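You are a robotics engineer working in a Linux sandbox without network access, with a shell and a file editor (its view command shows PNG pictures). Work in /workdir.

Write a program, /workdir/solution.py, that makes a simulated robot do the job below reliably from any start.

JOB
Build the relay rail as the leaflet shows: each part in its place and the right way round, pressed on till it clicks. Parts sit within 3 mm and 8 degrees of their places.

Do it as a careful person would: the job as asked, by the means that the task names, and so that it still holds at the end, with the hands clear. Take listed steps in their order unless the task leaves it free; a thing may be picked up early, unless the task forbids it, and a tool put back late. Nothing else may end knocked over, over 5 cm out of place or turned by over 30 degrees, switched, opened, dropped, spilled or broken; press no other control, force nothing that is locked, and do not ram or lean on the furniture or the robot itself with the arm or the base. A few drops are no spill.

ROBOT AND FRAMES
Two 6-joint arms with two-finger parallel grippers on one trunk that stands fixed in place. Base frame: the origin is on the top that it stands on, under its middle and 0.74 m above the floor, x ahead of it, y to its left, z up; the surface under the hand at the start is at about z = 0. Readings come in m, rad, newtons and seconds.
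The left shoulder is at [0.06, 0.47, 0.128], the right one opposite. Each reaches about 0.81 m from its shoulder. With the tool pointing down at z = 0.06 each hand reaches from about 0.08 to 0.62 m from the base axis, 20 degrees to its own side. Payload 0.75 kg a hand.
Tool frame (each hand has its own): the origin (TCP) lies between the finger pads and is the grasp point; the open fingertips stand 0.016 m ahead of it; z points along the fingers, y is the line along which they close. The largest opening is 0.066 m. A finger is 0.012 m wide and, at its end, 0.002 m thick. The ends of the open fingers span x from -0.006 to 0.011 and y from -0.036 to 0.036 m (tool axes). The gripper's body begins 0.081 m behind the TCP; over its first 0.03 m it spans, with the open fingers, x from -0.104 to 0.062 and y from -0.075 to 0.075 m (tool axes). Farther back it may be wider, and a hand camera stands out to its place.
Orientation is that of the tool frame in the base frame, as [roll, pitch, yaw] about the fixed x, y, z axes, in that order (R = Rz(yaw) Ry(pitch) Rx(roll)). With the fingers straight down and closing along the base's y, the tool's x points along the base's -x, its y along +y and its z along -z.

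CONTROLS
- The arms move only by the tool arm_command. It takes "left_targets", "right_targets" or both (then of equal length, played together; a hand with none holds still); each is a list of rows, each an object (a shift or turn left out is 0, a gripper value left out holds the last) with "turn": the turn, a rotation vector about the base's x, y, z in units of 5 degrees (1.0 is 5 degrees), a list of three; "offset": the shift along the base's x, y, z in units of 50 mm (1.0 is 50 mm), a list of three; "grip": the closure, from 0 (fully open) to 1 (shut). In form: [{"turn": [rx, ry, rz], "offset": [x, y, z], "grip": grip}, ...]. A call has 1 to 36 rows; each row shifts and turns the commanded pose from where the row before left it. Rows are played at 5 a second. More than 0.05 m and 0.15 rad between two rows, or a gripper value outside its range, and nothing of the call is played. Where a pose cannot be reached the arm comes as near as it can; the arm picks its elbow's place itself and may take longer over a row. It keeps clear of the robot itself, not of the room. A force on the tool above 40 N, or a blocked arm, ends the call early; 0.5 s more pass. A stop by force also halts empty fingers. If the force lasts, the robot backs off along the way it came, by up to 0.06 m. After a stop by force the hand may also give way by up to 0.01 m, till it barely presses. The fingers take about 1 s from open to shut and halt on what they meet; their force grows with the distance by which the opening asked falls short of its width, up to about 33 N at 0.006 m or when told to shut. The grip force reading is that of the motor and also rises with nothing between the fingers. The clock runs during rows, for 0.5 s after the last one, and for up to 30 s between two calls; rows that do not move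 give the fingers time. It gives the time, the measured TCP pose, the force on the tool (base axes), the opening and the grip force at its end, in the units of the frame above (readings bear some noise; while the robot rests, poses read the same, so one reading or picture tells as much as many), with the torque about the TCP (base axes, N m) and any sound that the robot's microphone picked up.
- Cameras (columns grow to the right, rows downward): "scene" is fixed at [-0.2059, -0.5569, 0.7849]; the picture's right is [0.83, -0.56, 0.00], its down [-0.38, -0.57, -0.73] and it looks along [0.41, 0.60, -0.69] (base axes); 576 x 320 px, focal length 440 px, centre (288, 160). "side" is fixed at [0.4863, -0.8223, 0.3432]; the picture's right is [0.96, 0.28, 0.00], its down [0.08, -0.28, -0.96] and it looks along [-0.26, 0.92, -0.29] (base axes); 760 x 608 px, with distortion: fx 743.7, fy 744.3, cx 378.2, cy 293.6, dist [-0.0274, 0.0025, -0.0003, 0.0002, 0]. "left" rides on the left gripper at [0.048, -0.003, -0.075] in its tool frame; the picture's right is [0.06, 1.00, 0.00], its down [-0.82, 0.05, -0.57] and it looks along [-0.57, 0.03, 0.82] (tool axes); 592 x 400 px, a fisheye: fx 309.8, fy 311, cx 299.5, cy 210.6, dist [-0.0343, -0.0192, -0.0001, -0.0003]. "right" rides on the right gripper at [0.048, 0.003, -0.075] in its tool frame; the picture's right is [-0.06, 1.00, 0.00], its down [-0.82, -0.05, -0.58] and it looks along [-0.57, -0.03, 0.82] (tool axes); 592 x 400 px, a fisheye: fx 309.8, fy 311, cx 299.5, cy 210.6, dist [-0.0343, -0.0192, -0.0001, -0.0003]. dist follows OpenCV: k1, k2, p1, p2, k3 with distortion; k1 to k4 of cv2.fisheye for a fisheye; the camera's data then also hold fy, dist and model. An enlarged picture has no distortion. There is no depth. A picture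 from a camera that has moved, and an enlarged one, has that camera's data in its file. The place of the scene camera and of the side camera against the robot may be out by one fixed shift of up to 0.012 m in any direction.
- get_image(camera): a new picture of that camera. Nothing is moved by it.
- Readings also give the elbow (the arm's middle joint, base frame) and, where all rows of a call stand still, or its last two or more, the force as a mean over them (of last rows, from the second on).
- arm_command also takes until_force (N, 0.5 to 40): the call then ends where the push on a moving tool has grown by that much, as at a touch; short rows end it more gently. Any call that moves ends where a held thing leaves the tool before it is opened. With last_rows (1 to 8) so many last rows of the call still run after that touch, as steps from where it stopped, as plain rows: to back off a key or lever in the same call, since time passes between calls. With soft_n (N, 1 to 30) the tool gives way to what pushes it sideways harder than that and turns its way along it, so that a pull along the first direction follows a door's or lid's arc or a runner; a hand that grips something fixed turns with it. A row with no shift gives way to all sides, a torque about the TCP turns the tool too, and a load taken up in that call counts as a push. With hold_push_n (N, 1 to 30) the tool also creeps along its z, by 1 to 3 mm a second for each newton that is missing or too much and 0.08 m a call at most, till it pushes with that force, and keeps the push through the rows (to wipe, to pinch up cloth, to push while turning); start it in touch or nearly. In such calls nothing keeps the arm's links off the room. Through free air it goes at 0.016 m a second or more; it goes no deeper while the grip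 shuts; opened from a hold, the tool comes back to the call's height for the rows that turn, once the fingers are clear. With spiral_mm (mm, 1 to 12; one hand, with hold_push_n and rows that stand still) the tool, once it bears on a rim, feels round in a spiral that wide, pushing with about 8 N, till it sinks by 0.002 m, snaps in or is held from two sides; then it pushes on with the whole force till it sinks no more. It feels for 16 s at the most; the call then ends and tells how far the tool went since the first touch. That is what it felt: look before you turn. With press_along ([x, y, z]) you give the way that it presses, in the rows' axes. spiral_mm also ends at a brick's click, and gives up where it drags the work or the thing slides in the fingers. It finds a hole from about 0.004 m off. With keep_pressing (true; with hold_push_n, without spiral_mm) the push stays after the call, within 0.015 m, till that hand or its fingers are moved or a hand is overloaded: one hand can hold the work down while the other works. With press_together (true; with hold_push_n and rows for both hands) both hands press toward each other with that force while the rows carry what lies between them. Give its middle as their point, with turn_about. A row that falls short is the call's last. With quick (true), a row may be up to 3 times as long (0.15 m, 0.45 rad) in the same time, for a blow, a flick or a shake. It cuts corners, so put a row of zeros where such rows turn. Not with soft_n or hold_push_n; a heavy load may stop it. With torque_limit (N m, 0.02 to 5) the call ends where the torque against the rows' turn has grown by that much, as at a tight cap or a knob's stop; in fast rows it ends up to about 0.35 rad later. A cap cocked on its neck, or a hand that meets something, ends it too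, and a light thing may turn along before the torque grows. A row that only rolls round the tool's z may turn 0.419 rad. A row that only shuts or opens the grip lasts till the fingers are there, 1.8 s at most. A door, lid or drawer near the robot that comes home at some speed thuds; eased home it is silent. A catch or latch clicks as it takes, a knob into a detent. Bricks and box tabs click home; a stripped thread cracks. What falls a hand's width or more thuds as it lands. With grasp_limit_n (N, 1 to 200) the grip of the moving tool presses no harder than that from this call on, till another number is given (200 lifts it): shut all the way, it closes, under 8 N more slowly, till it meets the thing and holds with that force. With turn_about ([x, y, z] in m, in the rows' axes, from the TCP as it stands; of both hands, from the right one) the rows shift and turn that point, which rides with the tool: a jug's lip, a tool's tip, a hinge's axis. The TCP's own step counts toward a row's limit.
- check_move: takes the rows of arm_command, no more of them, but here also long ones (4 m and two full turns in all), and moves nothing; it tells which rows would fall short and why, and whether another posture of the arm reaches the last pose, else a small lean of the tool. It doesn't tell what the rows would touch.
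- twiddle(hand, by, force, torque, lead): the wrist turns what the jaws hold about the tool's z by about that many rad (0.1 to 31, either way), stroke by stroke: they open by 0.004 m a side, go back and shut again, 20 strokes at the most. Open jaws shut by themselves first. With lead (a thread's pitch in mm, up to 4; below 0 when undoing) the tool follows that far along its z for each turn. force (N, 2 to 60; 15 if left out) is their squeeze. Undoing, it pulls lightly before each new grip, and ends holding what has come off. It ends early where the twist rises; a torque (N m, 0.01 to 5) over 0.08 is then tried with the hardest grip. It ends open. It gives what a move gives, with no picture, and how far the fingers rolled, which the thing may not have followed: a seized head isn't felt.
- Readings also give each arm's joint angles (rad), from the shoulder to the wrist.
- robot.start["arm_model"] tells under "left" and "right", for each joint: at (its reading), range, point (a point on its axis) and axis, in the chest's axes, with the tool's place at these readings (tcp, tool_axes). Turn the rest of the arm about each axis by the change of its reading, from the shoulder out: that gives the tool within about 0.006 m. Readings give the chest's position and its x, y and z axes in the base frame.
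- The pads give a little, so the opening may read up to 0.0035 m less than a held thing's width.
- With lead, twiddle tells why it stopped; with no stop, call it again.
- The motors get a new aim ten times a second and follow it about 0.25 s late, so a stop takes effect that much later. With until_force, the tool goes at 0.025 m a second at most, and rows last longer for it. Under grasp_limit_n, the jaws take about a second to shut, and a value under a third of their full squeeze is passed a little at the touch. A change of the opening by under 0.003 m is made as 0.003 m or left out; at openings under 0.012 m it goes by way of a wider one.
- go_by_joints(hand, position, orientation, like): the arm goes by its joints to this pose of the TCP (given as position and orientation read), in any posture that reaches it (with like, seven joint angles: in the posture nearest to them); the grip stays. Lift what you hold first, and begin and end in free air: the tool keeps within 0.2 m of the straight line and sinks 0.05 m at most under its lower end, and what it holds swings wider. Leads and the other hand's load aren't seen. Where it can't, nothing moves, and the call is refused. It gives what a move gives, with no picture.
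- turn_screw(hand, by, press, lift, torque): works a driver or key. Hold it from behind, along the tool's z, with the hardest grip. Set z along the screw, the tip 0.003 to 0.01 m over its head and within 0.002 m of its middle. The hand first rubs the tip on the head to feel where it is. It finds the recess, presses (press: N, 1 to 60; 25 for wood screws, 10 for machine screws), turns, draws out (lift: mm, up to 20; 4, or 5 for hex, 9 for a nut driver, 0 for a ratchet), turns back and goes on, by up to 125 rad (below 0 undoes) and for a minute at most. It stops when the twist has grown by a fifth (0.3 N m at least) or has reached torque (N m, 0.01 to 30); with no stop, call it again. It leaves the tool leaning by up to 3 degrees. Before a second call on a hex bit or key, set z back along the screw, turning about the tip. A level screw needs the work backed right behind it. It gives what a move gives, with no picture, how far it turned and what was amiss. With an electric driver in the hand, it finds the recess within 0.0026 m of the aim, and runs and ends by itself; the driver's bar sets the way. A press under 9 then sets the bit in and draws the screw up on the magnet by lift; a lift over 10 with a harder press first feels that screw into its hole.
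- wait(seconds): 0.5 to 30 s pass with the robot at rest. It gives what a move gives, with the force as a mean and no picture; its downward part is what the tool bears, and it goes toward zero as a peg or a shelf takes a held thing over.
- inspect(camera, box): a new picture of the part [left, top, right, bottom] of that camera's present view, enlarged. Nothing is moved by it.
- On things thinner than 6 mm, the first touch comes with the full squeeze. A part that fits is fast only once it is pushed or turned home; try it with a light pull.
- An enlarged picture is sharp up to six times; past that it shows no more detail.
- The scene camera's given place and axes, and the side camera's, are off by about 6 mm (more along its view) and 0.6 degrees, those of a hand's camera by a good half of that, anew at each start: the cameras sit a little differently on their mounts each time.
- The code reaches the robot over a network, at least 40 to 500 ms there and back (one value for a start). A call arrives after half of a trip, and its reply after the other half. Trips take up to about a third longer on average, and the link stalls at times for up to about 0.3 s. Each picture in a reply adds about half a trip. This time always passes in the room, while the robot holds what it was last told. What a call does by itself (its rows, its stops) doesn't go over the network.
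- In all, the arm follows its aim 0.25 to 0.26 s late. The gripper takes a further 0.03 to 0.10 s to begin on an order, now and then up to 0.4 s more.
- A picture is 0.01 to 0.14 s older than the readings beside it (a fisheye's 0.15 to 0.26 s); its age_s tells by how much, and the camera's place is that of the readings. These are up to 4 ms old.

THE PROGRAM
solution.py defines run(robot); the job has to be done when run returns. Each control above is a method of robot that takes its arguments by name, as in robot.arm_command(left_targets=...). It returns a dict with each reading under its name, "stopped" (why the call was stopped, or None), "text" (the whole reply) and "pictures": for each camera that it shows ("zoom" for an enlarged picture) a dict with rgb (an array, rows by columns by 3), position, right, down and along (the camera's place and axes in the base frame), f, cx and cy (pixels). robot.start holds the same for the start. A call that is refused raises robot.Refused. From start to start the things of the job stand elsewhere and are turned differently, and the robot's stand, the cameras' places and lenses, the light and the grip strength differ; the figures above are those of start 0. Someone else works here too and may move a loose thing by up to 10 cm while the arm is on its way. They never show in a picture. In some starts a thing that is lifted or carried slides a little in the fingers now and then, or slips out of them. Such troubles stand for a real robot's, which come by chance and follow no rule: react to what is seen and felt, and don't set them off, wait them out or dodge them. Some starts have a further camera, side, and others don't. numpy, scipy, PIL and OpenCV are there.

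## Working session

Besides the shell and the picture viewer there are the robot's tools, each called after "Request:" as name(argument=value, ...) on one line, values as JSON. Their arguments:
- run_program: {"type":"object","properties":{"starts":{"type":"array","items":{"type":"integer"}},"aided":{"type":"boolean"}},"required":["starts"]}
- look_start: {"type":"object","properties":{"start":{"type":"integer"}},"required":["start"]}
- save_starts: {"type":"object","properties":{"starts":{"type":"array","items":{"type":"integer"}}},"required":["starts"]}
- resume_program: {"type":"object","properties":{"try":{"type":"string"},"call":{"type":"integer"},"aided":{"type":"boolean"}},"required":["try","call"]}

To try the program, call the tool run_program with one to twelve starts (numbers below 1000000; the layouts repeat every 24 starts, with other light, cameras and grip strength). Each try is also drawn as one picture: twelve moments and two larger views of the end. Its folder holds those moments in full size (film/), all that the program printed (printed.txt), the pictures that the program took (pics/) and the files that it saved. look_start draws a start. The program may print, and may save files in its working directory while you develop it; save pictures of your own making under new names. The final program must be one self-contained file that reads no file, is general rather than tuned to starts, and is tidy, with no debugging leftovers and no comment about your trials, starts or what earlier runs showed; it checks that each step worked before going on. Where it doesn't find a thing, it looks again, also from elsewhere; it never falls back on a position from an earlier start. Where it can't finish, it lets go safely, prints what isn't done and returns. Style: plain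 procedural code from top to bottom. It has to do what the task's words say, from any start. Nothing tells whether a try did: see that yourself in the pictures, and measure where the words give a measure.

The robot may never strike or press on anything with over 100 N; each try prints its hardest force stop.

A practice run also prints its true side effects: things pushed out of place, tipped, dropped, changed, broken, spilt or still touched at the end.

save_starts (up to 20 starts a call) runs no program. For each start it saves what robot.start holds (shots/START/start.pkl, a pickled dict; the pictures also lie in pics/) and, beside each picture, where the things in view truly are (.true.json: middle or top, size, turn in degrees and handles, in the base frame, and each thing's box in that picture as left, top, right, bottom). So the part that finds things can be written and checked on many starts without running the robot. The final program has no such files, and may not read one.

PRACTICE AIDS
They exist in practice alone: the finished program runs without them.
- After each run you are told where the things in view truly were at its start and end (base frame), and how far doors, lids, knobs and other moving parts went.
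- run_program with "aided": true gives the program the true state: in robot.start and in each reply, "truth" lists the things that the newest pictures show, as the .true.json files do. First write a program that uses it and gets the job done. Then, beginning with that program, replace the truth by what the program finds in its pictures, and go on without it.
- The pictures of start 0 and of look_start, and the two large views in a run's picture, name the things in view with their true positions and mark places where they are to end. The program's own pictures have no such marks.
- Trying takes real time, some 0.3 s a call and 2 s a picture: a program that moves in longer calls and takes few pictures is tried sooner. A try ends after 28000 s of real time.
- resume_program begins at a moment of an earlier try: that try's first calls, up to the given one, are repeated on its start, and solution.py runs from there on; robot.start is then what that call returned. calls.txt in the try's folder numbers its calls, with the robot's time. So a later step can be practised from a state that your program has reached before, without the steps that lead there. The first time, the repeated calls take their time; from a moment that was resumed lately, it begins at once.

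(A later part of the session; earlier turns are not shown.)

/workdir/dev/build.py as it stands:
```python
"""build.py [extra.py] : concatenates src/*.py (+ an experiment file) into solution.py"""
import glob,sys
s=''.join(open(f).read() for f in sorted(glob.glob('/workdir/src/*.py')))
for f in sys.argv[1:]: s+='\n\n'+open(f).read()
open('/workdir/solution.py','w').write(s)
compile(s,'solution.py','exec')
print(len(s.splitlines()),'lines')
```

```bash
cd /workdir && cat dev/mock.py | head -100; ls tmp/*.txt tmp/mock* 2>/dev/null | head
```

```text
"""mock.py RUN/cpN.pkl [trouble] : kinematic stand-in to catch code errors"""
import sys;sys.path.insert(0,"/workdir/dev")
import lib
from lib import *
import copy
src=load_cp(sys.argv[1]);TROUBLE=float(sys.argv[2]) if len(sys.argv)>2 else 0;rng=np.random.default_rng(int(sys.argv[3]) if len(sys.argv)>3 else 0)
lib.PLAY*=0;lib.DROOP*=0;LOG=open('/workdir/tmp/mock_%s.txt'%sys.argv[1].split('/')[0],'w');lib.LAST=[None]
lib.log=lambda *a:print(*[round(float(x),2) if isinstance(x,(float,np.floating)) else x for x in a],file=LOG,flush=True);lib.checkpoint=lambda c:0
TAB=np.array([130,150,120.])
def rgb_of(c,sh):
    t=RANGES[c].mean(1)+[0,0,sh] if c>2 else np.array([.1,0,-.8])
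    return np.clip((np.exp(t@np.linalg.inv(TONE))*1.18-.18)*TAB,0,255).tolist()
def faces(S):
    if 'F' not in S:
        S['F']=[]
        for h in S['hulls'][len(S['hulls'])-len(S['opaque']):]:
            P=planes_of(h);t=S['tint'][np.abs(outside_by(P[None],S['face'])[:,0])<.05];t=t[t>2];col=np.bincount(t).argmax() if len(t) else COLOUR['black']
            S['F'].append([(p[:3],h[np.abs(h@p[:3]+p[3])<.02],col) for p in P])
        if S['sign']: x,y,z=S['sign'];S['F'].append([(UP,box(x+3,(y[0]-2,y[1]+2),(z,z)),COLOUR['navy'])])
    return S['F']
def give(a,T,d):
    q=joints_for(a,T);J=jacobian(q+a['offsets']);w=J.T@np.r_[UP,cross(links(q+a['offsets'])[2][:3,:3]@PINCH,UP)];dq=w/STIFFNESS
    return tool_at(a,q+dq*d/(w@dq))
class Mock:
    class Refused(Exception): pass
    def __init__(s):
        s.arms={a['name']:dict(copy.deepcopy({k:v for k,v in a.items() if k!='part'}),held=None) for a in src['arms']}
        s.parts=[dict(p,clicked=p['done']) for p in src['parts']];s.n=0
        for a in s.arms.values(): a['cmd']=links(a['joints'])[2]
    def reply(s,heard='',stopped=None):
        r={'text':'','stopped':stopped,'heard':heard};s.n+=1
        for n,a in s.arms.items():
            T=links(a['joints'])[2];r.update({n+'_position':(T[:3,3]+a['origin'])/1000,n+'_orientation':Rot.from_matrix(T[:3,:3]).as_euler('xyz'),n+'_joint angles':np.insert(a['joints']*SIGNS[n],2,0),n+'_opening':a['opening']/1000,n+'_ft_force':0})
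        lib.LAST[0]=r;return r
    def scatter(s,p):
        for _ in range(999):
            P=shift(*(p['pose'][:2,3]+rng.normal(size=2)*40),0)@turn(0,0,rng.random()*6)@turn(0,np.pi/2,0);P[2,3]=p['shape']['size'][0]/2
            if gaps(src['fixtures']+[body(q['shape'],q['pose']) for q in s.parts if q is not p],carry(P,p['shape']['face'])+UP*2)>1: break
        p['pose']=P;lib.log('### moved',p['name'])
    def check_move(s,**k): return {'text':'left hand would fall short: row 3, 4 (row' if rng.random()<TROUBLE/5 else 'ok'}
    def go_by_joints(s,hand,position,**k):
        a=s.arms[hand];a['cmd']=links(a['joints'])[2];return s.arm_command(**{hand+'_targets':[{'offset':[0,0,.3]}]})
    def arm_command(s,**k):
        (n,rows),=k.items();a=s.arms[n[:-8]];heard='';assert 0<len(rows)<37;json.dumps(rows)
        for row in rows:
            a['cmd']=nudged(a['cmd'],np.r_[np.array(row.get('offset',[0,0,0]))*50,np.array(row.get('turn',[0,0,0]))*5*DEG]);T=a['shoulder']@a['cmd']
            T=tool_at(a,joints_for(dict(a,offsets=0),shift(*rng.normal(size=3)*.3)@T));p=a['held']
            if p:
                P=T@a['hold'];seat=min((q['place'] for q in s.parts if q['name']==p['name']),key=lambda x:np.linalg.norm((x-P)[:2,3]));floor=-carry(P,p['shape']['corners'])[:,2].min()
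                if np.abs((P-seat)[:2,3]).max()<6:
                    floor=(seat-P)[2,3]+1.3*(not p['clicked'])
                    if floor>8+30*(p.get('hard',0)) and not p['clicked']: p['clicked']=True;heard='snap';floor-=1.3
                T=give(a,T,max(floor,0));p['pose']=T@a['hold']
            else:
                for q in s.parts:
                    tip=carry(inverse(q['pose'])@T,[3.5,0,16]);d=q['shape']['size'][2]-tip[2]
                    if d>0 and np.abs(tip[:2]).max()<7 and q['pose'][2,2]>.9 and (a['opening']<1 or abs(a['opening']-33)<.01):
                        T=give(a,T,d)
                        if d>8 and not q['clicked']: q['clicked']=True;heard='snap';q['pose']=shift(0,0,-1.3)@q['pose']
            a['joints']=joints_for(a,T)
            if 'grip' in row:
                o=66*(1-row['grip'])
                if o>a['opening']: a['held']=None
                elif not p:
                    for q in s.parts:
                        if outside_by(placed(q['shape']['solids'],q['pose']),carry(T,PINCH)[None]).min()<1.5:
                            ax=np.abs((inverse(q['pose'])@T)[:3,1]).argmax();w=np.ptp(q['shape']['hulls'][0] if ax<2 else q['shape']['corners'],axis=0)[ax]-1
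                            if o<w<a['opening']: o=w;a['held']=q;a['hold']=inverse(T)@q['pose'];q['hard']=rng.random()<TROUBLE
                a['opening']=o
            elif p and len(rows)>8 and rng.random()<TROUBLE/20:
                if rng.random()<.5: a['hold']=shift(*PINCH)@turn(0,rng.normal()*.25,0)@shift(0,0,2)@shift(*-PINCH)@a['hold'];lib.log('### slid')
                else: a['held']=None;a['opening']=0;s.scatter(p);a['cmd']=links(a['joints'])[2];return s.reply('thud','left the tool')
        if rng.random()<TROUBLE/40:
            L=[q for q in s.parts if not q['clicked'] and abs(q['pose'][1,3])>25 and all(b['held'] is not q for b in s.arms.values())]
            if L: s.scatter(L[0])
        return s.reply(heard)
    def inspect(s,camera,box):
        a=s.arms[camera];L=a['lens'];json.dumps(box);b=np.array(box,float);assert b.min()>=0 and b[2]<=592 and b[3]<=400
        c=(np.array([b[[0,1]],b[[2,3]],b[[0,3]],b[[2,1]]])-[L['cx'],L['cy']])/L['f'];r=np.linalg.norm(c,axis=1)[:,None];c=c/r*np.tan(np.minimum(r,1.1));f=592/np.ptp(c,axis=0).max();ce=296-(c.min(0)+c.max(0))/2*f
        v={'pose':tool_of(a)@a['mount'],'focal':f,'centre':ce-.5};eye=v['pose'][:3,3];im=np.zeros((592,592,3),np.uint8)+TAB.astype(np.uint8)
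        def poly(P,col): cv2.fillConvexPoly(im,cv2.convexHull(np.clip(pixels_of(v,P)*16,-2e5,2e5).astype(np.int32)),col,cv2.LINE_8,4)
        def show(S,P,order=True):
            e=carry(inverse(P),eye);F=faces(S)
            if order: F=sorted(F,key=lambda so:np.vstack([f[1] for f in so])[:,2].mean()*np.sign(e[2]-S['middle'][2]))
            for so in F:
                for n,pts,col in so:
                    if (e-pts[0])@n>0: poly(carry(P,pts),rgb_of(col,(P[:3,:3]@n)@[.12,.2,.3]))
        show(PLATE,np.eye(4),False);poly(lib.box(260,(-59,-52),(8,8)),rgb_of(COLOUR['yellow'],.3))
        for x in range(-125,126,25): poly(lib.box((x-7.5,x+7.5),5,(9,9)),rgb_of(0,0))
        for x,w in FIELDS:
            for y in(-1,1): cv2.polylines(im,[(pixels_of(v,np.array([[x-w/2,y*19,8],[x-w/2,y*45,8],[x+w/2,y*45,8],[x+w/2,y*19,8]]))*16).astype(np.int32)],False,(40,40,40),1,cv2.LINE_AA,4)
        show(HOLDER,np.eye(4))
        for p in sorted(s.parts,key=lambda p:-np.linalg.norm((middle_of(p)-eye)[:2])+999*(p['pose'][2,3]>30)): show(p['shape'],p['pose'])
        r=s.reply();r['pictures']={'zoom':{'rgb':im,'f':f,'cx':ce[0],'cy':ce[1]}};return r
m=Mock();cell=load_cp(sys.argv[1]);cell['robot']=m
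for a in cell['arms']: a['in_step']=False;a['casts']=[TAB/150]*9
lib.make_cell=lambda r:cell;lib.build=work;t=time.time()
run(m);print(sys.argv[1],'calls',m.n,'%.0fs'%(time.time()-t),'clicked',sum(p['clicked'] for p in m.parts),'tries',[p['tries'] for p in cell['parts']])
tmp/mock_020_start24.txt
tmp/mock_020_start24.txt
tmp/mock_020_start29.txt
tmp/mock_020_start29.txt
tmp/o1.txt
tmp/o2.txt
```

```bash
cd /workdir && grep -n -A400 "PLAN fuse carrier" tmp/mock_020_start24.txt | grep -v "steer\|register\|way \|refit" | cut -c1-170 | head -60
```

```text
105:PLAN fuse carrier aside 1 ('left', 27, False, array([-6. ,  0. , 18.2]), array([1., 0., 0.]))
107-colour 0.99 1
111-take [ 0.08 -0.61  0.64] width 34.0 33.0
113-hold 0.71 [-0.3 -1.  -0.2 -0.1 -0.1 -0. ]
117-measure green lamp 0.71 [ 0.3 -0.5  1.3  0.3 -1.5  0.1] gap [1.46] [-0.02 -1.    0.01]
118-PLAN green lamp aside 1 ('left', 27, False, array([ 0.  , -1.35, 23.13]), array([0., 1., 0.]))
120-colour 0.94 1
124-take [ 0.24  0.12 -0.24] width 15.0 14.0
126-hold 0.85 [ 0.3 -0.3  0.2 -0.8 -0.1  0.1]
130-measure line terminal 0.82 [ 0.2 -0.2  0.9  0.   0.2 -0. ] gap [-0.16] [-1. -0. -0.]
131-PLAN line terminal  1 ('left', 28, False, array([-6.  ,  0.  , 49.05]), array([ 0.87,  0.  , -0.5 ]))
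133-colour 0.99 1
137-take [0.05 0.17 0.29] width 46.0 45.0
139-hold 0.87 [-0.4  0.3  0.6  0.8  0.   0. ]
143-measure line terminal 0.77 [-0.4  0.2  1.  -0.6  0.   0.1] gap [1.05] [-0.01 -0.    1.  ]
144-PLAN line terminal  2 ('left', 0, True, array([-2.7 ,  0.  , 40.95]), array([ 0.17,  0.  , -0.98]))
146-colour 0.95 0.73
150-take [-0.5  -0.14  0.54] width 46.0 45.0
151-mount cost 0.05
155-hold 0.77 [-0.2 -0.5  0.  -0.   0.2  0. ]
159-down [ 3.  -0.2  1.5  0.   0.   0. ]
161-press 3 [-0.5 -0.7  1.3 -0.   0.   0. ] 0
162-press 6 [-0.6 -0.8  1.3  0.1 -0.1  0. ] 0
163-press 9 [-1.  -0.6 -0.  -0.   0.   0. ] 0
168-EXAMINE line terminal True 0.71 [-0.88 -0.76 -0.02] clicks 4 4
169-measure line terminal 0.81 [ 0.3 -0.1  1.1  0.2 -0.1 -0.1] gap [-0.01] [-1. -0. -0.]
170-PLAN line terminal  1 ('left', 34, False, array([ 0.  ,  0.  , 49.05]), array([0.98, 0.  , 0.17]))
172-colour 0.99 1
176-take [-0.06  0.18  0.57] width 46.0 45.0
178-hold 0.86 [ 0.3  0.4 -0.4  0.1  0.   0. ]
182-measure line terminal 0.77 [ 1.  -0.3  0.6 -0.1 -0.4  0. ] gap [0.81] [-1.   -0.01  0.  ]
183-PLAN line terminal  2 ('right', 11, True, array([-2.7,  0. , 45. ]), array([ 0.64,  0.  , -0.77]))
185-colour 0.98 1
189-take [-0.06 -0.5  -0.07] width 46.0 45.0
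190-mount cost 5.8
194-hold 0.74 [-0.6 -0.4 -0.5 -0.3  0.6  0.2]
198-down [ 3.6 -0.2  2.2  0.  -0.  -0. ]
200-press 3 [-0.3  1.5  1.4  0.1  0.1 -0. ] 0
201-press 6 [-0.1  0.7  0.2 -0.  -0.   0. ] 0
206-EXAMINE line terminal True 0.68 [-0.53  1.09  0.21] clicks 5 5
207-measure fuse terminal 0.8 [-0.1  0.   0.9 -0.2 -0.1 -0.1] gap [-0.39] [-1.   -0.01 -0.01]
208-gone bridge 0.02 1
209-PLAN fuse terminal  1 ('left', 20, False, array([ 0.,  0., 36.]), array([ 0.77,  0.  , -0.64]))
211-colour 0.99 1
215-take [ 0.27  0.08 -0.18] width 44.0 43.0
217-hold 0.87 [ 0.6 -0.1  0.1 -0.   0.1 -0. ]
221-DOUBT bridge
222-measure bridge 0.83 [ 0.5  0.1  1.1 -0.9  0.1  0.1] gap [1.07] [-0.   -1.    0.01]
223-measure fuse terminal 0.83 [ 0.1 -0.2  1.   0.   0.5 -0. ] gap [1.13] [-0.  0.  1.]
224-PLAN fuse terminal  2 ('left', -1, True, array([ 0.,  0., 36.]), array([-0.34,  0.  , -0.94]))
226-colour 0.98 1
230-take [-0.29 -0.05  0.37] width 44.0 43.0
231-mount cost 0.31
235-hold 0.68 [ 0.1 -0.5 -1.6  0.1 -0.  -0.4]
239-down [ 4.1 -0.1  1.5  0.  -0.  -0. ]
241-press 3 [ 0.2  0.5  1.5  0.  -0.   0. ] 0
242-press 6 [ 0.5 -0.1  1.5  0.1 -0.1  0. ] 0
243-press 9 [-0.  -0.3  0.2 -0.   0.   0. ] 0
248-EXAMINE fuse terminal True 0.75 [-0.68  0.19  0.22] clicks 6 6
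249-measure power supply 0.72 [0.4 0.  0.8 0.  0.1 0. ] gap [1.3] [ 1.    0.01 -0.01]
```

```bash
cd /workdir && grep -n "EXAMINE\|LOST\|PLAN fuse c\|PUSH" tmp/mock_020_start24.txt | cut -c1-170 | tail -22; tail -30 tmp/mock_020_start24.txt | cut -c1-150
```

```text
26:EXAMINE end stop True 0.85 [0.56 0.18 0.3 ] clicks 1 1
64:EXAMINE earth terminal True 0.4 [2.04 0.17 0.04] clicks 2 2
103:EXAMINE neutral terminal True 0.75 [-0.87  0.24  0.18] clicks 3 3
105:PLAN fuse carrier aside 1 ('left', 27, False, array([-6. ,  0. , 18.2]), array([1., 0., 0.]))
168:EXAMINE line terminal True 0.71 [-0.88 -0.76 -0.02] clicks 4 4
206:EXAMINE line terminal True 0.68 [-0.53  1.09  0.21] clicks 5 5
248:EXAMINE fuse terminal True 0.75 [-0.68  0.19  0.22] clicks 6 6
292:EXAMINE power supply True 0.55 [ 0.71 -1.02  0.05] clicks 7 7
335:EXAMINE black socket True 0.58 [ 0.67 -2.28  0.23] clicks 8 8
364:EXAMINE blue socket True 0.69 [-0.43 -0.19  0.08] clicks 9 9
393:EXAMINE grey socket True 0.72 [-0.92  0.72  0.1 ] clicks 10 10
419:EXAMINE end stop True 0.71 [ 0.8  -0.79  0.77] clicks 11 11
447:EXAMINE bridge True 0.59 [-1.44 -0.15  0.15] clicks 12 12
449:PLAN fuse carrier  2 ('left', 8, True, array([ 0.  ,  0.  , 28.01]), array([ 0.64,  0.  , -0.77]))
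473:EXAMINE fuse carrier False 0.74 [ 1.86 -0.22  1.56] clicks 13 12
475:PLAN fuse carrier  3 ('left', -3, True, array([ 0. ,  0. , 23.1]), array([ 0.,  0., -1.]))
502:EXAMINE fuse carrier False 0.39 [ -3.17  -1.97 -10.65] clicks 12 12
504:LOST fuse carrier [-47.37  -1.97  53.85]
PLAN fuse carrier  3 ('left', -3, True, array([ 0. ,  0. , 23.1]), array([ 0.,  0., -1.]))
refit fuse carrier 0.85 [ 0.4 -0.1  0.4  0.2  0.1 -0.1]
colour 0.99 1
steer 0 [-0.2 -0.1  0. ]
steer 1 [ 0.5 -0.  -0.2]
steer 2 [0.  0.2 0.3]
take [0.03 0.21 0.3 ] width 34.0 33.0
mount cost 0.01
register 0.57 [-0.1  0.1  0.8  0.  -0.1 -0.2]
register 0.49 [ 0.2  0.8  1.2 -0.1 -0.2 -0.2]
refit fuse carrier 0.6 [ 0.5  0.2 -0.3  0.4  0.3  0.4]
hold 0.6 [ 0.5  0.2 -0.3  0.4  0.3  0.4]
refit fuse terminal 0.62 [-0.1  0.1  0.   0.   0.   0.2]
steer 0 [ 0.2  0.4 -0.2]
steer 1 [ 0.2 -0.8  0.4]
steer 2 [-0.5  0.3  0.3]
steer 3 [-0.3 -0.3 -0.9]
down [-0.3 -0.   6.9  0.  -0.   0. ]
down [-0.4  0.6  2.7  0.  -0.  -0. ]
press 3 [-0.6  0.1  1.3 -0.   0.1 -0. ] 0
press 6 [-0.1  0.5  1.3  0.  -0.1 -0. ] 0
press 9 [ 0.3  0.4  1.3  0.1 -0.1 -0. ] 0
press 12 [ -3.9  -2.4 -11.4  -0.7   1.5  -0. ] 0
register 0.57 [-0.1  0.1  0.8 -0.1 -0.  -0.2]
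register 0.53 [ 0.2  0.6  1.1 -0.  -0.1 -0.2]
refit fuse carrier 0.39 [ -2.4  -2.4 -10.7  -0.4  -4.   -0.4]
refit fuse carrier 0.2 [-0.   1.1 -0.4  3.8 11.7 -1.9]
EXAMINE fuse carrier False 0.39 [ -3.17  -1.97 -10.65] clicks 12 12
measure fuse carrier 0.33 [-4.6 -0.8 -4.7  0.4  5.9 -0.1] gap [-8.18] [-0.03 -0.    1.  ]
LOST fuse carrier [-47.37  -1.97  53.85]
```

```bash
cd /workdir && sed -n 456,474p tmp/mock_020_start24.txt | cut -c1-150; (timeout 280 python dev/mock.py 020_start29/cp*.pkl 0.3 1 2>&1 | tail -8); ls runs/020_start29/cp* | head -3
```

```text
mount cost 4.41
register 0.57 [-0.3  0.2  0.8 -0.3 -0.1 -0.2]
register 0.52 [-0.   0.1  0.9  0.  -0.1 -0.2]
refit fuse carrier 0.6 [ 1.5 -0.  -1.2 -0.   0.3 -0.1]
hold 0.6 [ 1.5 -0.  -1.2 -0.   0.3 -0.1]
refit fuse terminal 0.58 [-0.1  0.2  0.   0.   0.   0.2]
steer 0 [-0.3 -0.5  0.2]
steer 1 [ 0.3  0.3 -0.4]
steer 2 [0.  0.1 0.3]
down [-0.2  0.3  7.1  0.  -0.  -0. ]
down [ 0.  -0.   2.6 -0.  -0.  -0. ]
press 3 [ 0.2 -0.4  2.  -0.  -0.  -0. ] 0
press 6 [ 0.1 -0.6  0.7 -0.   0.1 -0. ] 0
register 0.54 [-0.3  0.2  0.7 -0.2 -0.1 -0.2]
register 0.55 [ 0.   0.1  0.9 -0.1 -0.1 -0.2]
refit fuse carrier 0.74 [ 2.6 -0.5  1.5  0.  -8.9 -0. ]
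refit fuse carrier 0.74 [ 2.6 -0.5 -2.4  0.  -9.  -0. ]
EXAMINE fuse carrier False 0.74 [ 1.86 -0.22  1.56] clicks 13 12
measure fuse carrier 0.77 [-2.3  0.2 -0.1 -0.5  8.1 -0. ] gap [1.44] [ 0.02 -0.01  1.  ]
Traceback (most recent call last):
  File "/workdir/dev/mock.py", line 6, in <module>
    src=load_cp(sys.argv[1]);TROUBLE=float(sys.argv[2]) if len(sys.argv)>2 else 0;rng=np.random.default_rng(int(sys.argv[3]) if len(sys.argv)>3 else 0)
  File "/workdir/dev/lib.py", line 30, in load_cp
    cell=pickle.load(open('/workdir/runs/'+path,'rb'))
                     ~~~~^^^^^^^^^^^^^^^^^^^^^^^^^^^^
FileNotFoundError: [Errno 2] No such file or directory: '/workdir/runs/020_start29/cp*.pkl'
runs/020_start29/cp112.pkl
```

```bash
cd /workdir && (timeout 500 python dev/mock.py 020_start29/cp112.pkl 0.3 1 2>&1 | tail -5) & (cd /workdir; timeout 500 python dev/mock.py 020_start24/cp110.pkl 0.4 2 2>&1 | tail -5); wait
```

```text
Not mounted: bridge, fuse carrier, red lamp, green lamp, yellow lamp, clear relay, orange relay, white relay
020_start29/cp112.pkl calls 1537 118s clicked 10 tries [1, 2, 7, 2, 1, 9, 1, 4, 1, 1, 3, 2, 0, 1, 0, 0, 0, 0, 1]
Not mounted: bridge, fuse carrier, red lamp, green lamp, yellow lamp, clear relay, orange relay, white relay
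020_start24/cp110.pkl calls 1670 141s clicked 11 tries [1, 2, 4, 2, 11, 4, 3, 1, 3, 1, 2, 2, 1, 0, 1, 2, 0, 0, 0]
```

```bash
cd /workdir && grep -n "bridge" tmp/mock_020_start29.txt | cut -c1-150 | head; grep -n "bridge" tmp/mock_020_start24.txt | cut -c1-150 | head -20; python dev/build.py dev/rec.py; cat dev/sum.py | head -40
```

```text
626:measure bridge 0.83 [-0.2 -0.1  0.8  0.5 -0.5  0. ] gap [-0.89] [ 0.    1.   -0.02]
627:PLAN bridge  1 ('left', 19, True, array([ 0. ,  2.5, 20. ]), array([ 0.  , -0.87, -0.5 ]))
628:refit bridge 0.9 [ 0.2  0.2  0.   0.   0.  -0.1]
637:refit bridge 0.78 [ 0.4  2.2  0.1 -1.   0.3  0.6]
654:refit bridge 0.11 [-0.4 -3.6 -1.2  0.4 -0.7  0.4]
655:refit bridge 0.06 [ 3.7 -2.7  2.4 -2.3 -0.2 -1.9]
656:EXAMINE bridge False 0.11 [-0.68 -3.49 -1.21] clicks 11 11
657:measure bridge 0.21 [ -7.6 -15.6   1.    9.1   1.4  -0.3] gap [-0.73] [-0.01  0.16  0.99]
658:LOST bridge [-70.48  -3.49  67.29]
360:gone bridge 0.02 1
373:DOUBT bridge
374:measure bridge 0.81 [ 0.4 -0.3  1.  -0.5  0.7  0. ] gap [0.87] [ 0.01 -1.    0.01]
712:measure bridge 0.82 [-0.1 -0.3  0.1 -0.4  0.2  0.2] gap [0.97] [ 0.01 -1.    0.02]
713:PLAN bridge  1 ('left', 16, True, array([ 0.  , -1.12, 20.  ]), array([ 0.  ,  0.87, -0.5 ]))
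714:refit bridge 0.66 [-0.6 -0.8  0.2  0.5 -0.5 -0.1]
725:refit bridge 0.53 [ 0.5  1.8 -0.9 -1.   0.2  0.1]
742:refit bridge 0.02 [-0.3  0.5 -0.9 -0.4 -0.9 -0.8]
743:refit bridge 0.01 [-0.4 -1.9 -0.5  3.   1.1  0.4]
744:EXAMINE bridge False 0.02 [ 0.24  1.58 -0.93] clicks 11 11
745:measure bridge 0.15 [ -12.2   -9.2   -3.2    1.1    2.7 -178.5] gap [-4.31] [ 0.   -0.04  1.  ]
746:LOST bridge [-69.56   1.58  67.57]
2090 lines
"""sum.py RUNDIR... : one compact line per mounted part. P<call><arm><cost><M mount|T table|A aside>, g gripped, x miss, f<N> snap force, ..."""
import sys,re
AB={'end stop':'es','earth terminal':'et','neutral terminal':'nt','line terminal':'lt','fuse terminal':'ft','power supply':'ps','black socket':'ks','blue socket':'bs','grey socket':'gs','bridge':'br','fuse carrier':'fc','red lamp':'rl','green lamp':'gl','yellow lamp':'yl','clear relay':'cr','orange relay':'or','white relay':'wr'}
for d in [x[14:] for g in sys.argv[1:] for x in sorted(__import__("glob").glob("/workdir/runs/"+g+("*" if "start" not in g else "")))] if __name__=="__main__" else []:
    out=[];line=[];force=0;started=False
    def add(t):
        if line and line[-1][0]==t: line[-1][1]+=1
        else: line.append([t,1])
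    def flush():
        global line
        out.append(' '.join(t+('*%d'%n if n>1 else '') for t,n in line)[:420]);line=[]
    for l in open('/workdir/runs/'+d.replace('runs/','')+'/log.txt'):
        for k,v in AB.items(): l=l.replace(k,v)
        m=re.match(r'\[(\d+) (\d+)\] (.*)',l)
        if not m: continue
        n,t,r=m.groups();w=r.split()
        if w[0]=='CHECKPOINT' and not started: started=True;add('survey@'+n);flush()
        elif w[0]=='PLAN':
            q=re.search(r"\('(.)\w+', (-?\d+), (\w+)",r)
            add('%s@%s:%s'%(w[1],n,(q[1].upper()+q[2]+('A' if 'aside' in r else 'M' if q[3]=='True' else 'T')) if q else 'NONE'))
        elif w[0]=='take':
            if abs(float(w[-1])+.9-float(w[-2]))>=2.4: add('MISS(%s/%s)'%(w[-1],w[-2]))
        elif w[0]=='LOST': add('LOST-'+w[1])
        elif w[0]=='press': force=int(w[1])+3
        elif w[0]=='mount': add('m' if float(w[2])<1e4 else 'mX')
        elif w[0]=='no': add('nr')
        elif w[0]=='PUSH': add('PUSH-'+w[1])
        elif w[0].isupper() and w[0] not in('REPLY','EXAMINE','CHECKPOINT'): add(w[0])
        elif w[0]=='Traceback': add('TRACEBACK')
        elif w[0]=='REPLY':
            for key,tag in (('snap','f%s'%force),('pop','POP'),('thud','THUD'),('left the tool','DROP'),('out of reach','oor'),('blocked','BLOCKED'),('force','FORCE')):
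                if key in r: add(tag)
        elif w[0]=='EXAMINE':
            add(('ok' if w[2]=='True' else 'BAD')+w[3][1:])
            if w[2]=='True': flush()
    add('end@%s %ss'%(n,t));flush();print('==',d);print(' | '.join(out))
```

```bash
cd /workdir && cp -r src tmp/src_024 && free -m && df -h /workdir | tail -1
```

```text
               total        used        free      shared  buff/cache   available
Mem:            3984         348        3243          13         630        3636
Swap:              0           0           0
/dev/vda        252G  5.9G   76G   8% /
```

Request:
run_program(starts=[50,67,25,27,52,30])

```text
start 50: the program ran to its end; ended at 2256 s after 1248 calls; force stops 0; side effects: none; picture: runs/024_start50/film.png
truly, at the start (base frame, m): end stop middle [0.081, 0.217, 0.021], turned -89.0 degrees; earth terminal middle [0.219, 0.282, 0.008], turned -113.0 degrees; neutral terminal middle [0.104, 0.1, 0.008], turned -17.0 degrees; line terminal middle [0.431, 0.339, 0.008], turned -95.0 degrees; line terminal middle [0.308, 0.346, 0.008], turned -91.0 degrees; fuse terminal middle [0.107, 0.307, 0.009], turned -33.0 degrees; rail power supply middle [0.155, -0.162, 0.018], turned 70.0 degrees; rail socket middle [0.347, -0.307, 0.016], turned 69.0 degrees; rail socket middle [0.212, -0.331, 0.016], turned 95.0 degrees; rail socket middle [0.379, -0.207, 0.01], turned -89.0 degrees; end stop middle [0.277, 0.433, 0.021], turned -82.0 degrees; terminal bridge middle [0.302, -0.058, 0.005], turned 74.0 degrees; fuse carrier middle [0.183, 0.085, 0.016], turned 59.0 degrees; lamp module middle [0.257, -0.002, 0.013], turned 24.0 degrees; lamp module middle [0.31, -0.119, 0.005], turned 145.0 degrees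; lamp module middle [0.374, 0.331, 0.005], turned -2.0 degrees
truly, at the end (base frame, m): end stop middle [0.225, -0.074, 0.032], turned -90.0 degrees; earth terminal middle [0.225, 0.161, 0.039], turned 91.0 degrees; neutral terminal middle [0.225, 0.144, 0.039], turned -90.0 degrees; line terminal middle [0.225, 0.112, 0.039], turned -90.0 degrees; line terminal middle [0.225, 0.128, 0.039], turned -90.0 degrees; fuse terminal middle [0.225, 0.094, 0.034], turned -90.0 degrees; rail power supply middle [0.225, 0.059, 0.041], turned -90.0 degrees; rail socket middle [0.225, 0.014, 0.027], turned -90.0 degrees; rail socket middle [0.225, -0.027, 0.027], turned -90.0 degrees; rail socket middle [0.225, -0.059, 0.027], turned -90.0 degrees; end stop middle [0.225, 0.174, 0.032], turned 91.0 degrees; terminal bridge middle [0.225, 0.12, 0.069], turned 90.0 degrees; fuse carrier middle [0.225, 0.094, 0.065], turned -89.0 degrees; lamp module middle [0.205, 0.014, 0.049], turned -90.0 degrees; lamp module middle [0.206, -0.027, 0.049], turned -90.0 degrees; lamp module middle [0.206, -0.059, 0.049], turned 91.0 degrees
All parts are mounted.
real 1874 cpu 207 MB 434

start 67: the program ran to its end; ended at 2846 s after 1723 calls; force stops 0; side effects: none; picture: runs/024_start67/film.png
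truly, at the start (base frame, m): end stop middle [0.271, 0.45, 0.021], turned -93.0 degrees; earth terminal middle [0.446, 0.437, 0.008], turned 173.0 degrees; neutral terminal middle [0.437, 0.541, 0.008], turned 174.0 degrees; line terminal middle [0.135, 0.266, 0.008], turned 66.0 degrees; line terminal middle [0.34, 0.329, 0.008], turned -11.0 degrees; fuse terminal middle [0.269, 0.555, 0.009], turned 82.0 degrees; rail power supply middle [0.179, 0.075, 0.018], turned -172.0 degrees; rail socket middle [0.397, -0.235, 0.016], turned 44.0 degrees; rail socket middle [0.232, -0.148, 0.016], turned -6.0 degrees; rail socket middle [0.107, -0.026, 0.01], turned -56.0 degrees; end stop middle [0.277, 0.483, 0.021], turned -87.0 degrees; terminal bridge middle [0.148, 0.362, 0.005], turned -52.0 degrees; fuse carrier middle [0.347, 0.533, 0.008], turned 101.0 degrees; lamp module middle [0.277, -0.016, 0.014], turned -162.0 degrees; lamp module middle [0.347, 0.132, 0.009], turned -146.0 degrees; lamp module middle [0.431, 0.352, 0.005], turned 72.0 degrees
truly, at the end (base frame, m): end stop middle [0.275, -0.024, 0.032], turned -91.0 degrees; earth terminal middle [0.275, 0.211, 0.039], turned -90.0 degrees; neutral terminal middle [0.275, 0.194, 0.039], turned -90.0 degrees; line terminal middle [0.275, 0.178, 0.039], turned -90.0 degrees; line terminal middle [0.275, 0.162, 0.039], turned -90.0 degrees; fuse terminal middle [0.275, 0.144, 0.034], turned -90.0 degrees; rail power supply middle [0.275, 0.109, 0.041], turned -90.0 degrees; rail socket middle [0.275, 0.064, 0.027], turned -90.0 degrees; rail socket middle [0.275, 0.023, 0.027], turned -90.0 degrees; rail socket middle [0.275, -0.009, 0.027], turned -90.0 degrees; end stop middle [0.275, 0.224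, 0.032], turned -91.0 degrees; terminal bridge middle [0.148, 0.362, 0.005], turned -52.0 degrees; fuse carrier middle [0.153, 0.136, 0.008], turned 0.0 degrees; lamp module middle [0.082, 0.16, 0.005], turned -90.0 degrees; lamp module middle [0.183, -0.09, 0.005], turned 29.0 degrees; lamp module middle [0.127, -0.037, 0.005], turned 30.0 degrees
Not mounted: bridge, fuse carrier, red lamp, green lamp, yellow lamp, clear relay, orange relay, white relay
real 2332 cpu 341 MB 434

start 25: the program ran to its end; ended at 1963 s after 1091 calls; force stops 0; side effects: none; picture: runs/024_start25/film.png
truly, at the start (base frame, m): end stop middle [0.352, 0.197, 0.021], turned -85.0 degrees; earth terminal middle [0.464, 0.346, 0.008], turned 5.0 degrees; neutral terminal middle [0.101, 0.32, 0.008], turned -36.0 degrees; line terminal middle [0.145, 0.21, 0.008], turned 146.0 degrees; line terminal middle [0.346, 0.407, 0.008], turned -80.0 degrees; fuse terminal middle [0.227, 0.408, 0.009], turned 67.0 degrees; rail power supply middle [0.167, -0.104, 0.018], turned -159.0 degrees; rail socket middle [0.28, -0.243, 0.016], turned 78.0 degrees; rail socket middle [0.152, -0.271, 0.016], turned 124.0 degrees; rail socket middle [0.365, -0.337, 0.01], turned -74.0 degrees; end stop middle [0.247, 0.293, 0.021], turned -67.0 degrees; terminal bridge middle [0.338, 0.316, 0.005], turned 51.0 degrees; fuse carrier middle [0.479, 0.272, 0.008], turned -149.0 degrees; lamp module middle [0.117, 0.059, 0.005], turned 37.0 degrees; lamp module middle [0.311, -0.109, 0.013], turned 99.0 degrees; lamp module middle [0.361, 0.057, 0.005], turned 138.0 degrees
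truly, at the end (base frame, m): end stop middle [0.275, -0.124, 0.032], turned -90.0 degrees; earth terminal middle [0.275, 0.111, 0.039], turned 90.0 degrees; neutral terminal middle [0.275, 0.094, 0.039], turned -90.0 degrees; line terminal middle [0.275, 0.062, 0.039], turned -90.0 degrees; line terminal middle [0.275, 0.078, 0.039], turned -90.0 degrees; fuse terminal middle [0.275, 0.044, 0.034], turned -90.0 degrees; rail power supply middle [0.275, 0.009, 0.041], turned -90.0 degrees; rail socket middle [0.275, -0.036, 0.027], turned -90.0 degrees; rail socket middle [0.275, -0.077, 0.027], turned -90.0 degrees; rail socket middle [0.275, -0.109, 0.027], turned -90.0 degrees; end stop middle [0.275, 0.124, 0.032], turned -90.0 degrees; terminal bridge middle [0.275, 0.07, 0.069], turned 90.0 degrees; fuse carrier middle [0.275, 0.044, 0.065], turned 90.0 degrees; lamp module middle [0.256, -0.036, 0.049], turned 90.0 degrees; lamp module middle [0.256, -0.076, 0.049], turned 90.0 degrees; lamp module middle [0.255, -0.109, 0.049], turned 90.0 degrees
All parts are mounted.
real 1620 cpu 122 MB 432

start 27: the program ran to its end; ended at 2321 s after 1311 calls; force stops 0; side effects: none; picture: runs/024_start27/film.png
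truly, at the start (base frame, m): end stop middle [0.326, 0.256, 0.021], turned -78.0 degrees; earth terminal middle [0.166, 0.334, 0.008], turned 106.0 degrees; neutral terminal middle [0.418, 0.261, 0.008], turned -129.0 degrees; line terminal middle [0.047, 0.206, 0.008], turned 160.0 degrees; line terminal middle [0.281, 0.425, 0.008], turned 119.0 degrees; fuse terminal middle [0.143, 0.166, 0.009], turned 158.0 degrees; rail power supply middle [0.117, 0.056, 0.018], turned 144.0 degrees; rail socket middle [0.481, -0.325, 0.016], turned 6.0 degrees; rail socket middle [0.22, -0.215, 0.016], turned -112.0 degrees; rail socket middle [0.252, -0.337, 0.01], turned 61.0 degrees; end stop middle [0.335, 0.327, 0.021], turned -104.0 degrees; terminal bridge middle [0.268, 0.331, 0.005], turned -117.0 degrees; fuse carrier middle [0.367, 0.47, 0.008], turned -101.0 degrees; lamp module middle [0.369, -0.226, 0.005], turned -147.0 degrees; lamp module middle [0.271, -0.092, 0.014], turned -4.0 degrees; lamp module middle [0.334, 0.199, 0.005], turned 125.0 degrees
truly, at the end (base frame, m): end stop middle [0.275, -0.124, 0.032], turned 89.0 degrees; earth terminal middle [0.275, 0.111, 0.039], turned -90.0 degrees; neutral terminal middle [0.275, 0.094, 0.039], turned -90.0 degrees; line terminal middle [0.275, 0.062, 0.039], turned -90.0 degrees; line terminal middle [0.275, 0.078, 0.039], turned -90.0 degrees; fuse terminal middle [0.275, 0.044, 0.034], turned -90.0 degrees; rail power supply middle [0.275, 0.009, 0.041], turned -90.0 degrees; rail socket middle [0.275, -0.036, 0.027], turned -90.0 degrees; rail socket middle [0.275, -0.077, 0.027], turned -90.0 degrees; rail socket middle [0.275, -0.109, 0.027], turned -91.0 degrees; end stop middle [0.275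, 0.124, 0.032], turned 90.0 degrees; terminal bridge middle [0.275, 0.07, 0.069], turned 90.0 degrees; fuse carrier middle [0.275, 0.044, 0.065], turned 90.0 degrees; lamp module middle [0.255, -0.036, 0.049], turned 90.0 degrees; lamp module middle [0.256, -0.076, 0.049], turned 90.0 degrees; lamp module middle [0.256, -0.108, 0.049], turned 89.0 degrees
All parts are mounted.
real 1877 cpu 169 MB 432

start 52: the program ran to its end; ended at 1970 s after 1103 calls; force stops 0; side effects: none; picture: runs/024_start52/film.png
truly, at the start (base frame, m): end stop middle [0.308, 0.234, 0.021], turned -79.0 degrees; earth terminal middle [0.146, 0.004, 0.008], turned -93.0 degrees; neutral terminal middle [0.076, 0.209, 0.008], turned -35.0 degrees; line terminal middle [0.445, 0.263, 0.008], turned 77.0 degrees; line terminal middle [0.433, 0.352, 0.008], turned 109.0 degrees; fuse terminal middle [0.12, 0.327, 0.009], turned -82.0 degrees; rail power supply middle [0.075, -0.196, 0.018], turned 163.0 degrees; rail socket middle [0.458, -0.353, 0.016], turned -125.0 degrees; rail socket middle [0.271, -0.348, 0.016], turned 127.0 degrees; rail socket middle [0.186, -0.259, 0.01], turned -66.0 degrees; end stop middle [0.292, 0.333, 0.021], turned -106.0 degrees; terminal bridge middle [0.216, 0.295, 0.005], turned -55.0 degrees; fuse carrier middle [0.36, 0.134, 0.008], turned 178.0 degrees; lamp module middle [0.371, 0.232, 0.005], turned 11.0 degrees; lamp module middle [0.345, -0.213, 0.005], turned 30.0 degrees; lamp module middle [0.095, -0.056, 0.005], turned 93.0 degrees
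truly, at the end (base frame, m): end stop middle [0.275, -0.124, 0.032], turned 90.0 degrees; earth terminal middle [0.275, 0.111, 0.039], turned 90.0 degrees; neutral terminal middle [0.275, 0.095, 0.039], turned -90.0 degrees; line terminal middle [0.275, 0.078, 0.039], turned -90.0 degrees; line terminal middle [0.275, 0.062, 0.039], turned -90.0 degrees; fuse terminal middle [0.275, 0.044, 0.034], turned -90.0 degrees; rail power supply middle [0.275, 0.009, 0.041], turned -90.0 degrees; rail socket middle [0.275, -0.036, 0.027], turned -90.0 degrees; rail socket middle [0.275, -0.077, 0.027], turned -90.0 degrees; rail socket middle [0.275, -0.109, 0.027], turned -90.0 degrees; end stop middle [0.275, 0.124, 0.032], turned -90.0 degrees; terminal bridge middle [0.275, 0.07, 0.069], turned -89.0 degrees; fuse carrier middle [0.275, 0.044, 0.064], turned 90.0 degrees; lamp module middle [0.256, -0.036, 0.05], turned 89.0 degrees; lamp module middle [0.256, -0.077, 0.049], turned 90.0 degrees; lamp module middle [0.256, -0.109, 0.049], turned 90.0 degrees
All parts are mounted.
real 1633 cpu 118 MB 434

start 30: the program ran to its end; ended at 2777 s after 1328 calls; force stops 0; side effects: none; picture: runs/024_start30/film.png
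truly, at the start (base frame, m): end stop middle [0.187, 0.224, 0.021], turned -124.0 degrees; earth terminal middle [0.32, 0.458, 0.008], turned -122.0 degrees; neutral terminal middle [0.295, 0.188, 0.008], turned -113.0 degrees; line terminal middle [0.119, -0.028, 0.008], turned 120.0 degrees; line terminal middle [0.211, 0.397, 0.008], turned 115.0 degrees; fuse terminal middle [0.466, 0.277, 0.009], turned -19.0 degrees; rail power supply middle [0.092, -0.223, 0.018], turned -177.0 degrees; rail socket middle [0.332, -0.211, 0.016], turned -98.0 degrees; rail socket middle [0.312, -0.299, 0.016], turned -162.0 degrees; rail socket middle [0.535, -0.354, 0.01], turned -62.0 degrees; end stop middle [0.386, 0.33, 0.021], turned -108.0 degrees; terminal bridge middle [0.277, 0.296, 0.005], turned -132.0 degrees; fuse carrier middle [0.336, 0.279, 0.008], turned 177.0 degrees; lamp module middle [0.221, -0.117, 0.013], turned 0.0 degrees; lamp module middle [0.234, 0.06, 0.013], turned -148.0 degrees; lamp module middle [0.102, 0.295, 0.005], turned 127.0 degrees
truly, at the end (base frame, m): end stop middle [0.275, -0.124, 0.032], turned -90.0 degrees; earth terminal middle [0.275, 0.111, 0.039], turned 90.0 degrees; neutral terminal middle [0.275, 0.095, 0.039], turned -90.0 degrees; line terminal middle [0.275, 0.062, 0.039], turned -90.0 degrees; line terminal middle [0.275, 0.078, 0.039], turned -90.0 degrees; fuse terminal middle [0.275, 0.044, 0.034], turned -90.0 degrees; rail power supply middle [0.275, 0.009, 0.041], turned -89.0 degrees; rail socket middle [0.275, -0.036, 0.027], turned -90.0 degrees; rail socket middle [0.275, -0.077, 0.027], turned -90.0 degrees; rail socket middle [0.275, -0.109, 0.027], turned -90.0 degrees; end stop middle [0.275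, 0.124, 0.032], turned 90.0 degrees; terminal bridge middle [0.275, 0.07, 0.069], turned 90.0 degrees; fuse carrier middle [0.275, 0.044, 0.065], turned 90.0 degrees; lamp module middle [0.255, -0.036, 0.049], turned 89.0 degrees; lamp module middle [0.256, -0.077, 0.049], turned 89.0 degrees; lamp module middle [0.255, -0.108, 0.049], turned 90.0 degrees
All parts are mounted.
real 2172 cpu 201 MB 433
```

```bash
cd /workdir && python dev/sum.py 024
```

```text
== 024_start25
survey@111 | es@118:L-1M m f6 ok.66 | et@152:L13M m f15 ok.74 | nt@192:L21T nt@216:L0M m f9 ok.67 | lt@253:L21T lt@278:R0M m f12 ok.58 | lt@316:L25T lt@343:R0M m f9 ok.72 | DOUBT ft@383:L21T ft@413:R0M m f12 ok.72 | ps@452:R21T ps@486:R8M m f24 ok.71 | ks@534:R-1M m f12 ok.54 | nr gl@572:R26A DOUBT bs@607:R-1M m f12 ok.73 | gs@644:R16M m f15 ok.59 | DOUBT es@685:L7M m f9 ok.63 | br@721:L20M m f12 ok.58 | fc@755:L11M m f15 ok.8 | rl@790:R21M m f18 ok.81 | gl@834:R14M m f15 ok.65 | yl@870:L30T yl@901:R13M m f15 ok.79 | cr@947:R11M m f21 ok.56 | or@986:R11M m f27 ok.65 | wr@1025:R29T wr@1050:R15M m f21 ok.44 | end@1089 1951s
== 024_start27
survey@110 | DOUBT*2 es@132:L-1M m f6 ok.73 | et@165:L31T et@192:L9M m f18 ok.67 | nt@230:L25T nt@252:L1M m f9 ok.69 | lt@296:L29T lt@328:R12M m f24 ok.6 | lt@372:L21T lt@395:L1M m f18 ok.55 | ft@442:L20T ft@466:L0M m f18 ok.6 | ps@511:R22T ps@544:R11M m f24 ok.72 | ks@594:R0M LOST-ks ks@613:R-2M m f15 ok.65 | gl@655:R41A bs@682:R-1M m f18 ok.74 | gs@722:R15M m f12 ok.58 | es@759:L8M m*2 f18 ok.61 | DOUBT br@816:L29T br@837:L24M m f12 ok.7 | fc@877:L26T fc@898:L10M m f24 ok.8 | rl@941:R27T rl@954:R29T rl@969:R29T rl@996:R5M m f15 ok.81 | gl@1035:R14M m f12 ok.62 | yl@1073:L15M m*2 f12 ok.82 | cr@1121:R22M m f24 ok.62 | or@1162:R30T or@1192:R9M m f24 ok.78 | wr@1240:R30T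 wr@1269:R16M m f24 ok.53 | end@1308 2310s
== 024_start30
survey@112 | DOUBT*2 es@134:L-1M m f12 ok.71 | et@171:L13M m*2 f18 ok.79 | nt@215:L27T nt@239:R9M m*3 f21 ok.64 | gl@307:R29A lt@335:L34T lt@365:R10M m f21 ok.59 | lt@408:R29T lt@442:R10M m f18 ok.68 | ft@484:L31T ft@508:R11M m f24 ok.7 | ps@550:R7M m DROP LOST-ps nr ps@572:NONE rl@579:R27A ps@613:NONE gl@623:R27A ps@651:L21T ps@683:R4M m f24 ok.69 | DOUBT ks@735:R-1M m f18 ok.58 | nr bs@774:R-1M m f18 ok.72 | gs@811:R14M m f9 ok.56 | es@848:L7M m f12 ok.72 | br@890:L30T br@911:L17M m f6 ok.62 | fc@944:L13M m f18 ok.77 | rl@982:L10M m f15 ok.77 | gl@1026:L10M m f12 ok.63 | yl@1071:L29T yl@1107:R10M m f18 ok.79 | cr@1149:R0M m f21 ok.54 | or@1186:R25T or@1215:R8M m f24 ok.75 | wr@1261:R50T wr@1290:R12M m f24 ok.5 | end@1326 2766s
== 024_start50
survey@114 | DOUBT es@130:L-1M m f12 ok.67 | et@164:L14M m f18 ok.76 | nt@202:L23T nt@225:L0M m f15 ok.7 | fc@266:L26A lt@293:L21T lt@316:L0M m f18 ok.56 | lt@359:L34T lt@382:L21T lt@408:L-1M m f18 ok.53 | ft@454:L21T ft@483:L-1M m f15 ok.58 | ps@531:L21T ps@553:L-2M m f24 ok.59 | rl@592:R41A ks@613:R-1M m f18 ok.63 | cr@653:R22A bs@680:R-1M m f21 ok.76 | gs@725:R18M m f12 ok.7 | es@761:L4M m f9 ok.62 | br@797:L32T br@820:L17M m f12 ok.63 | fc@859:R10M m f18 ok.75 | rl@904:R17M m f15 ok.74 | gl@941:R29T gl@970:L9M m f15 ok.7 | yl@1015:L30T yl@1039:R16M m f21 ok.82 | cr@1093:R5M m f21 ok.61 | or@1138:R17M m f24 ok.75 | wr@1176:R40T wr@1199:R18M m*2 f24 ok.48 | end@1245 2246s
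== 024_start52
survey@111 | DOUBT es@127:L-1M m f6 ok.66 | et@160:L24T et@188:L8M m f24 ok.7 | nt@240:L23T nt@263:L0M m f18 ok.7 | lt@303:L21T lt@324:L0M m f15 ok.62 | lt@361:L21T lt@383:L0M m f18 ok.61 | ft@423:L19T ft@445:L0M m*2 f15 ok.57 | ps@496:R7M m f21 ok.75 | ks@541:R-1M m f15 ok.62 | nr bs@582:R-1M m f15 ok.76 | gs@624:R14M m f18 ok.64 | DOUBT*2 es@676:L7M m f12 ok.64 | br@714:L19M REFUSED m f12 ok.72 | fc@757:L24T fc@778:L7M m f24 ok.86 | rl@820:L22M m f12 ok.77 | gl@870:R12M m f15 ok.55 | yl@909:R14M m f18 ok.85 | cr@951:R11M m f24 ok.61 | or@995:R0M m f21 ok.52 | wr@1035:R41T wr@1064:R14M m f24 ok.52 | end@1101 1960s
== 024_start67
survey@109 | es@116:L-1M m f12 ok.65 | et@152:L22T et@174:L6M m f12 ok.69 | nt@213:L23T LOST-nt nt@232:L12M m f9 ok.71 | lt@269:L23T lt@297:L7M m f9 ok.63 | lt@331:L23T lt@353:L6M m f18 ok.61 | ft@393:L22T ft@415:L6M m f12 ok.5 | ps@453:L21T ps@481:L-2M m f21 ok.65 | wr@520:R29A DOUBT ks@552:R0M m f18 ok.63 | rl@594:L51A bs@621:R-1M m f18 ok.74 | gs@658:R14M m f15 ok.53 | es@696:L3M m f6 ok.6 | br@732:NONE gl@739:L27A REFUSED br@762:NONE rl@771:L26A br@797:NONE rl@809:L26A br@839:NONE rl@851:L29A oor REFUSED nr br@882:NONE rl@895:L30A REFUSED br@923:NONE rl@935:L26A br@963:NONE gl@971:L27A br@1008:NONE rl@1021:L30A REFUSED br@1052:NONE gl@1065:R27A REFUSED nr br@1108:NONE gl@1119:L27A br@1153:NONE yl@1161:L28A br@1193:NONE rl@1205:L34A br@1234:NONE gl@1245:R30A br@1285:NONE fc@1294:L21A br@1323:NONE fc@1332
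```

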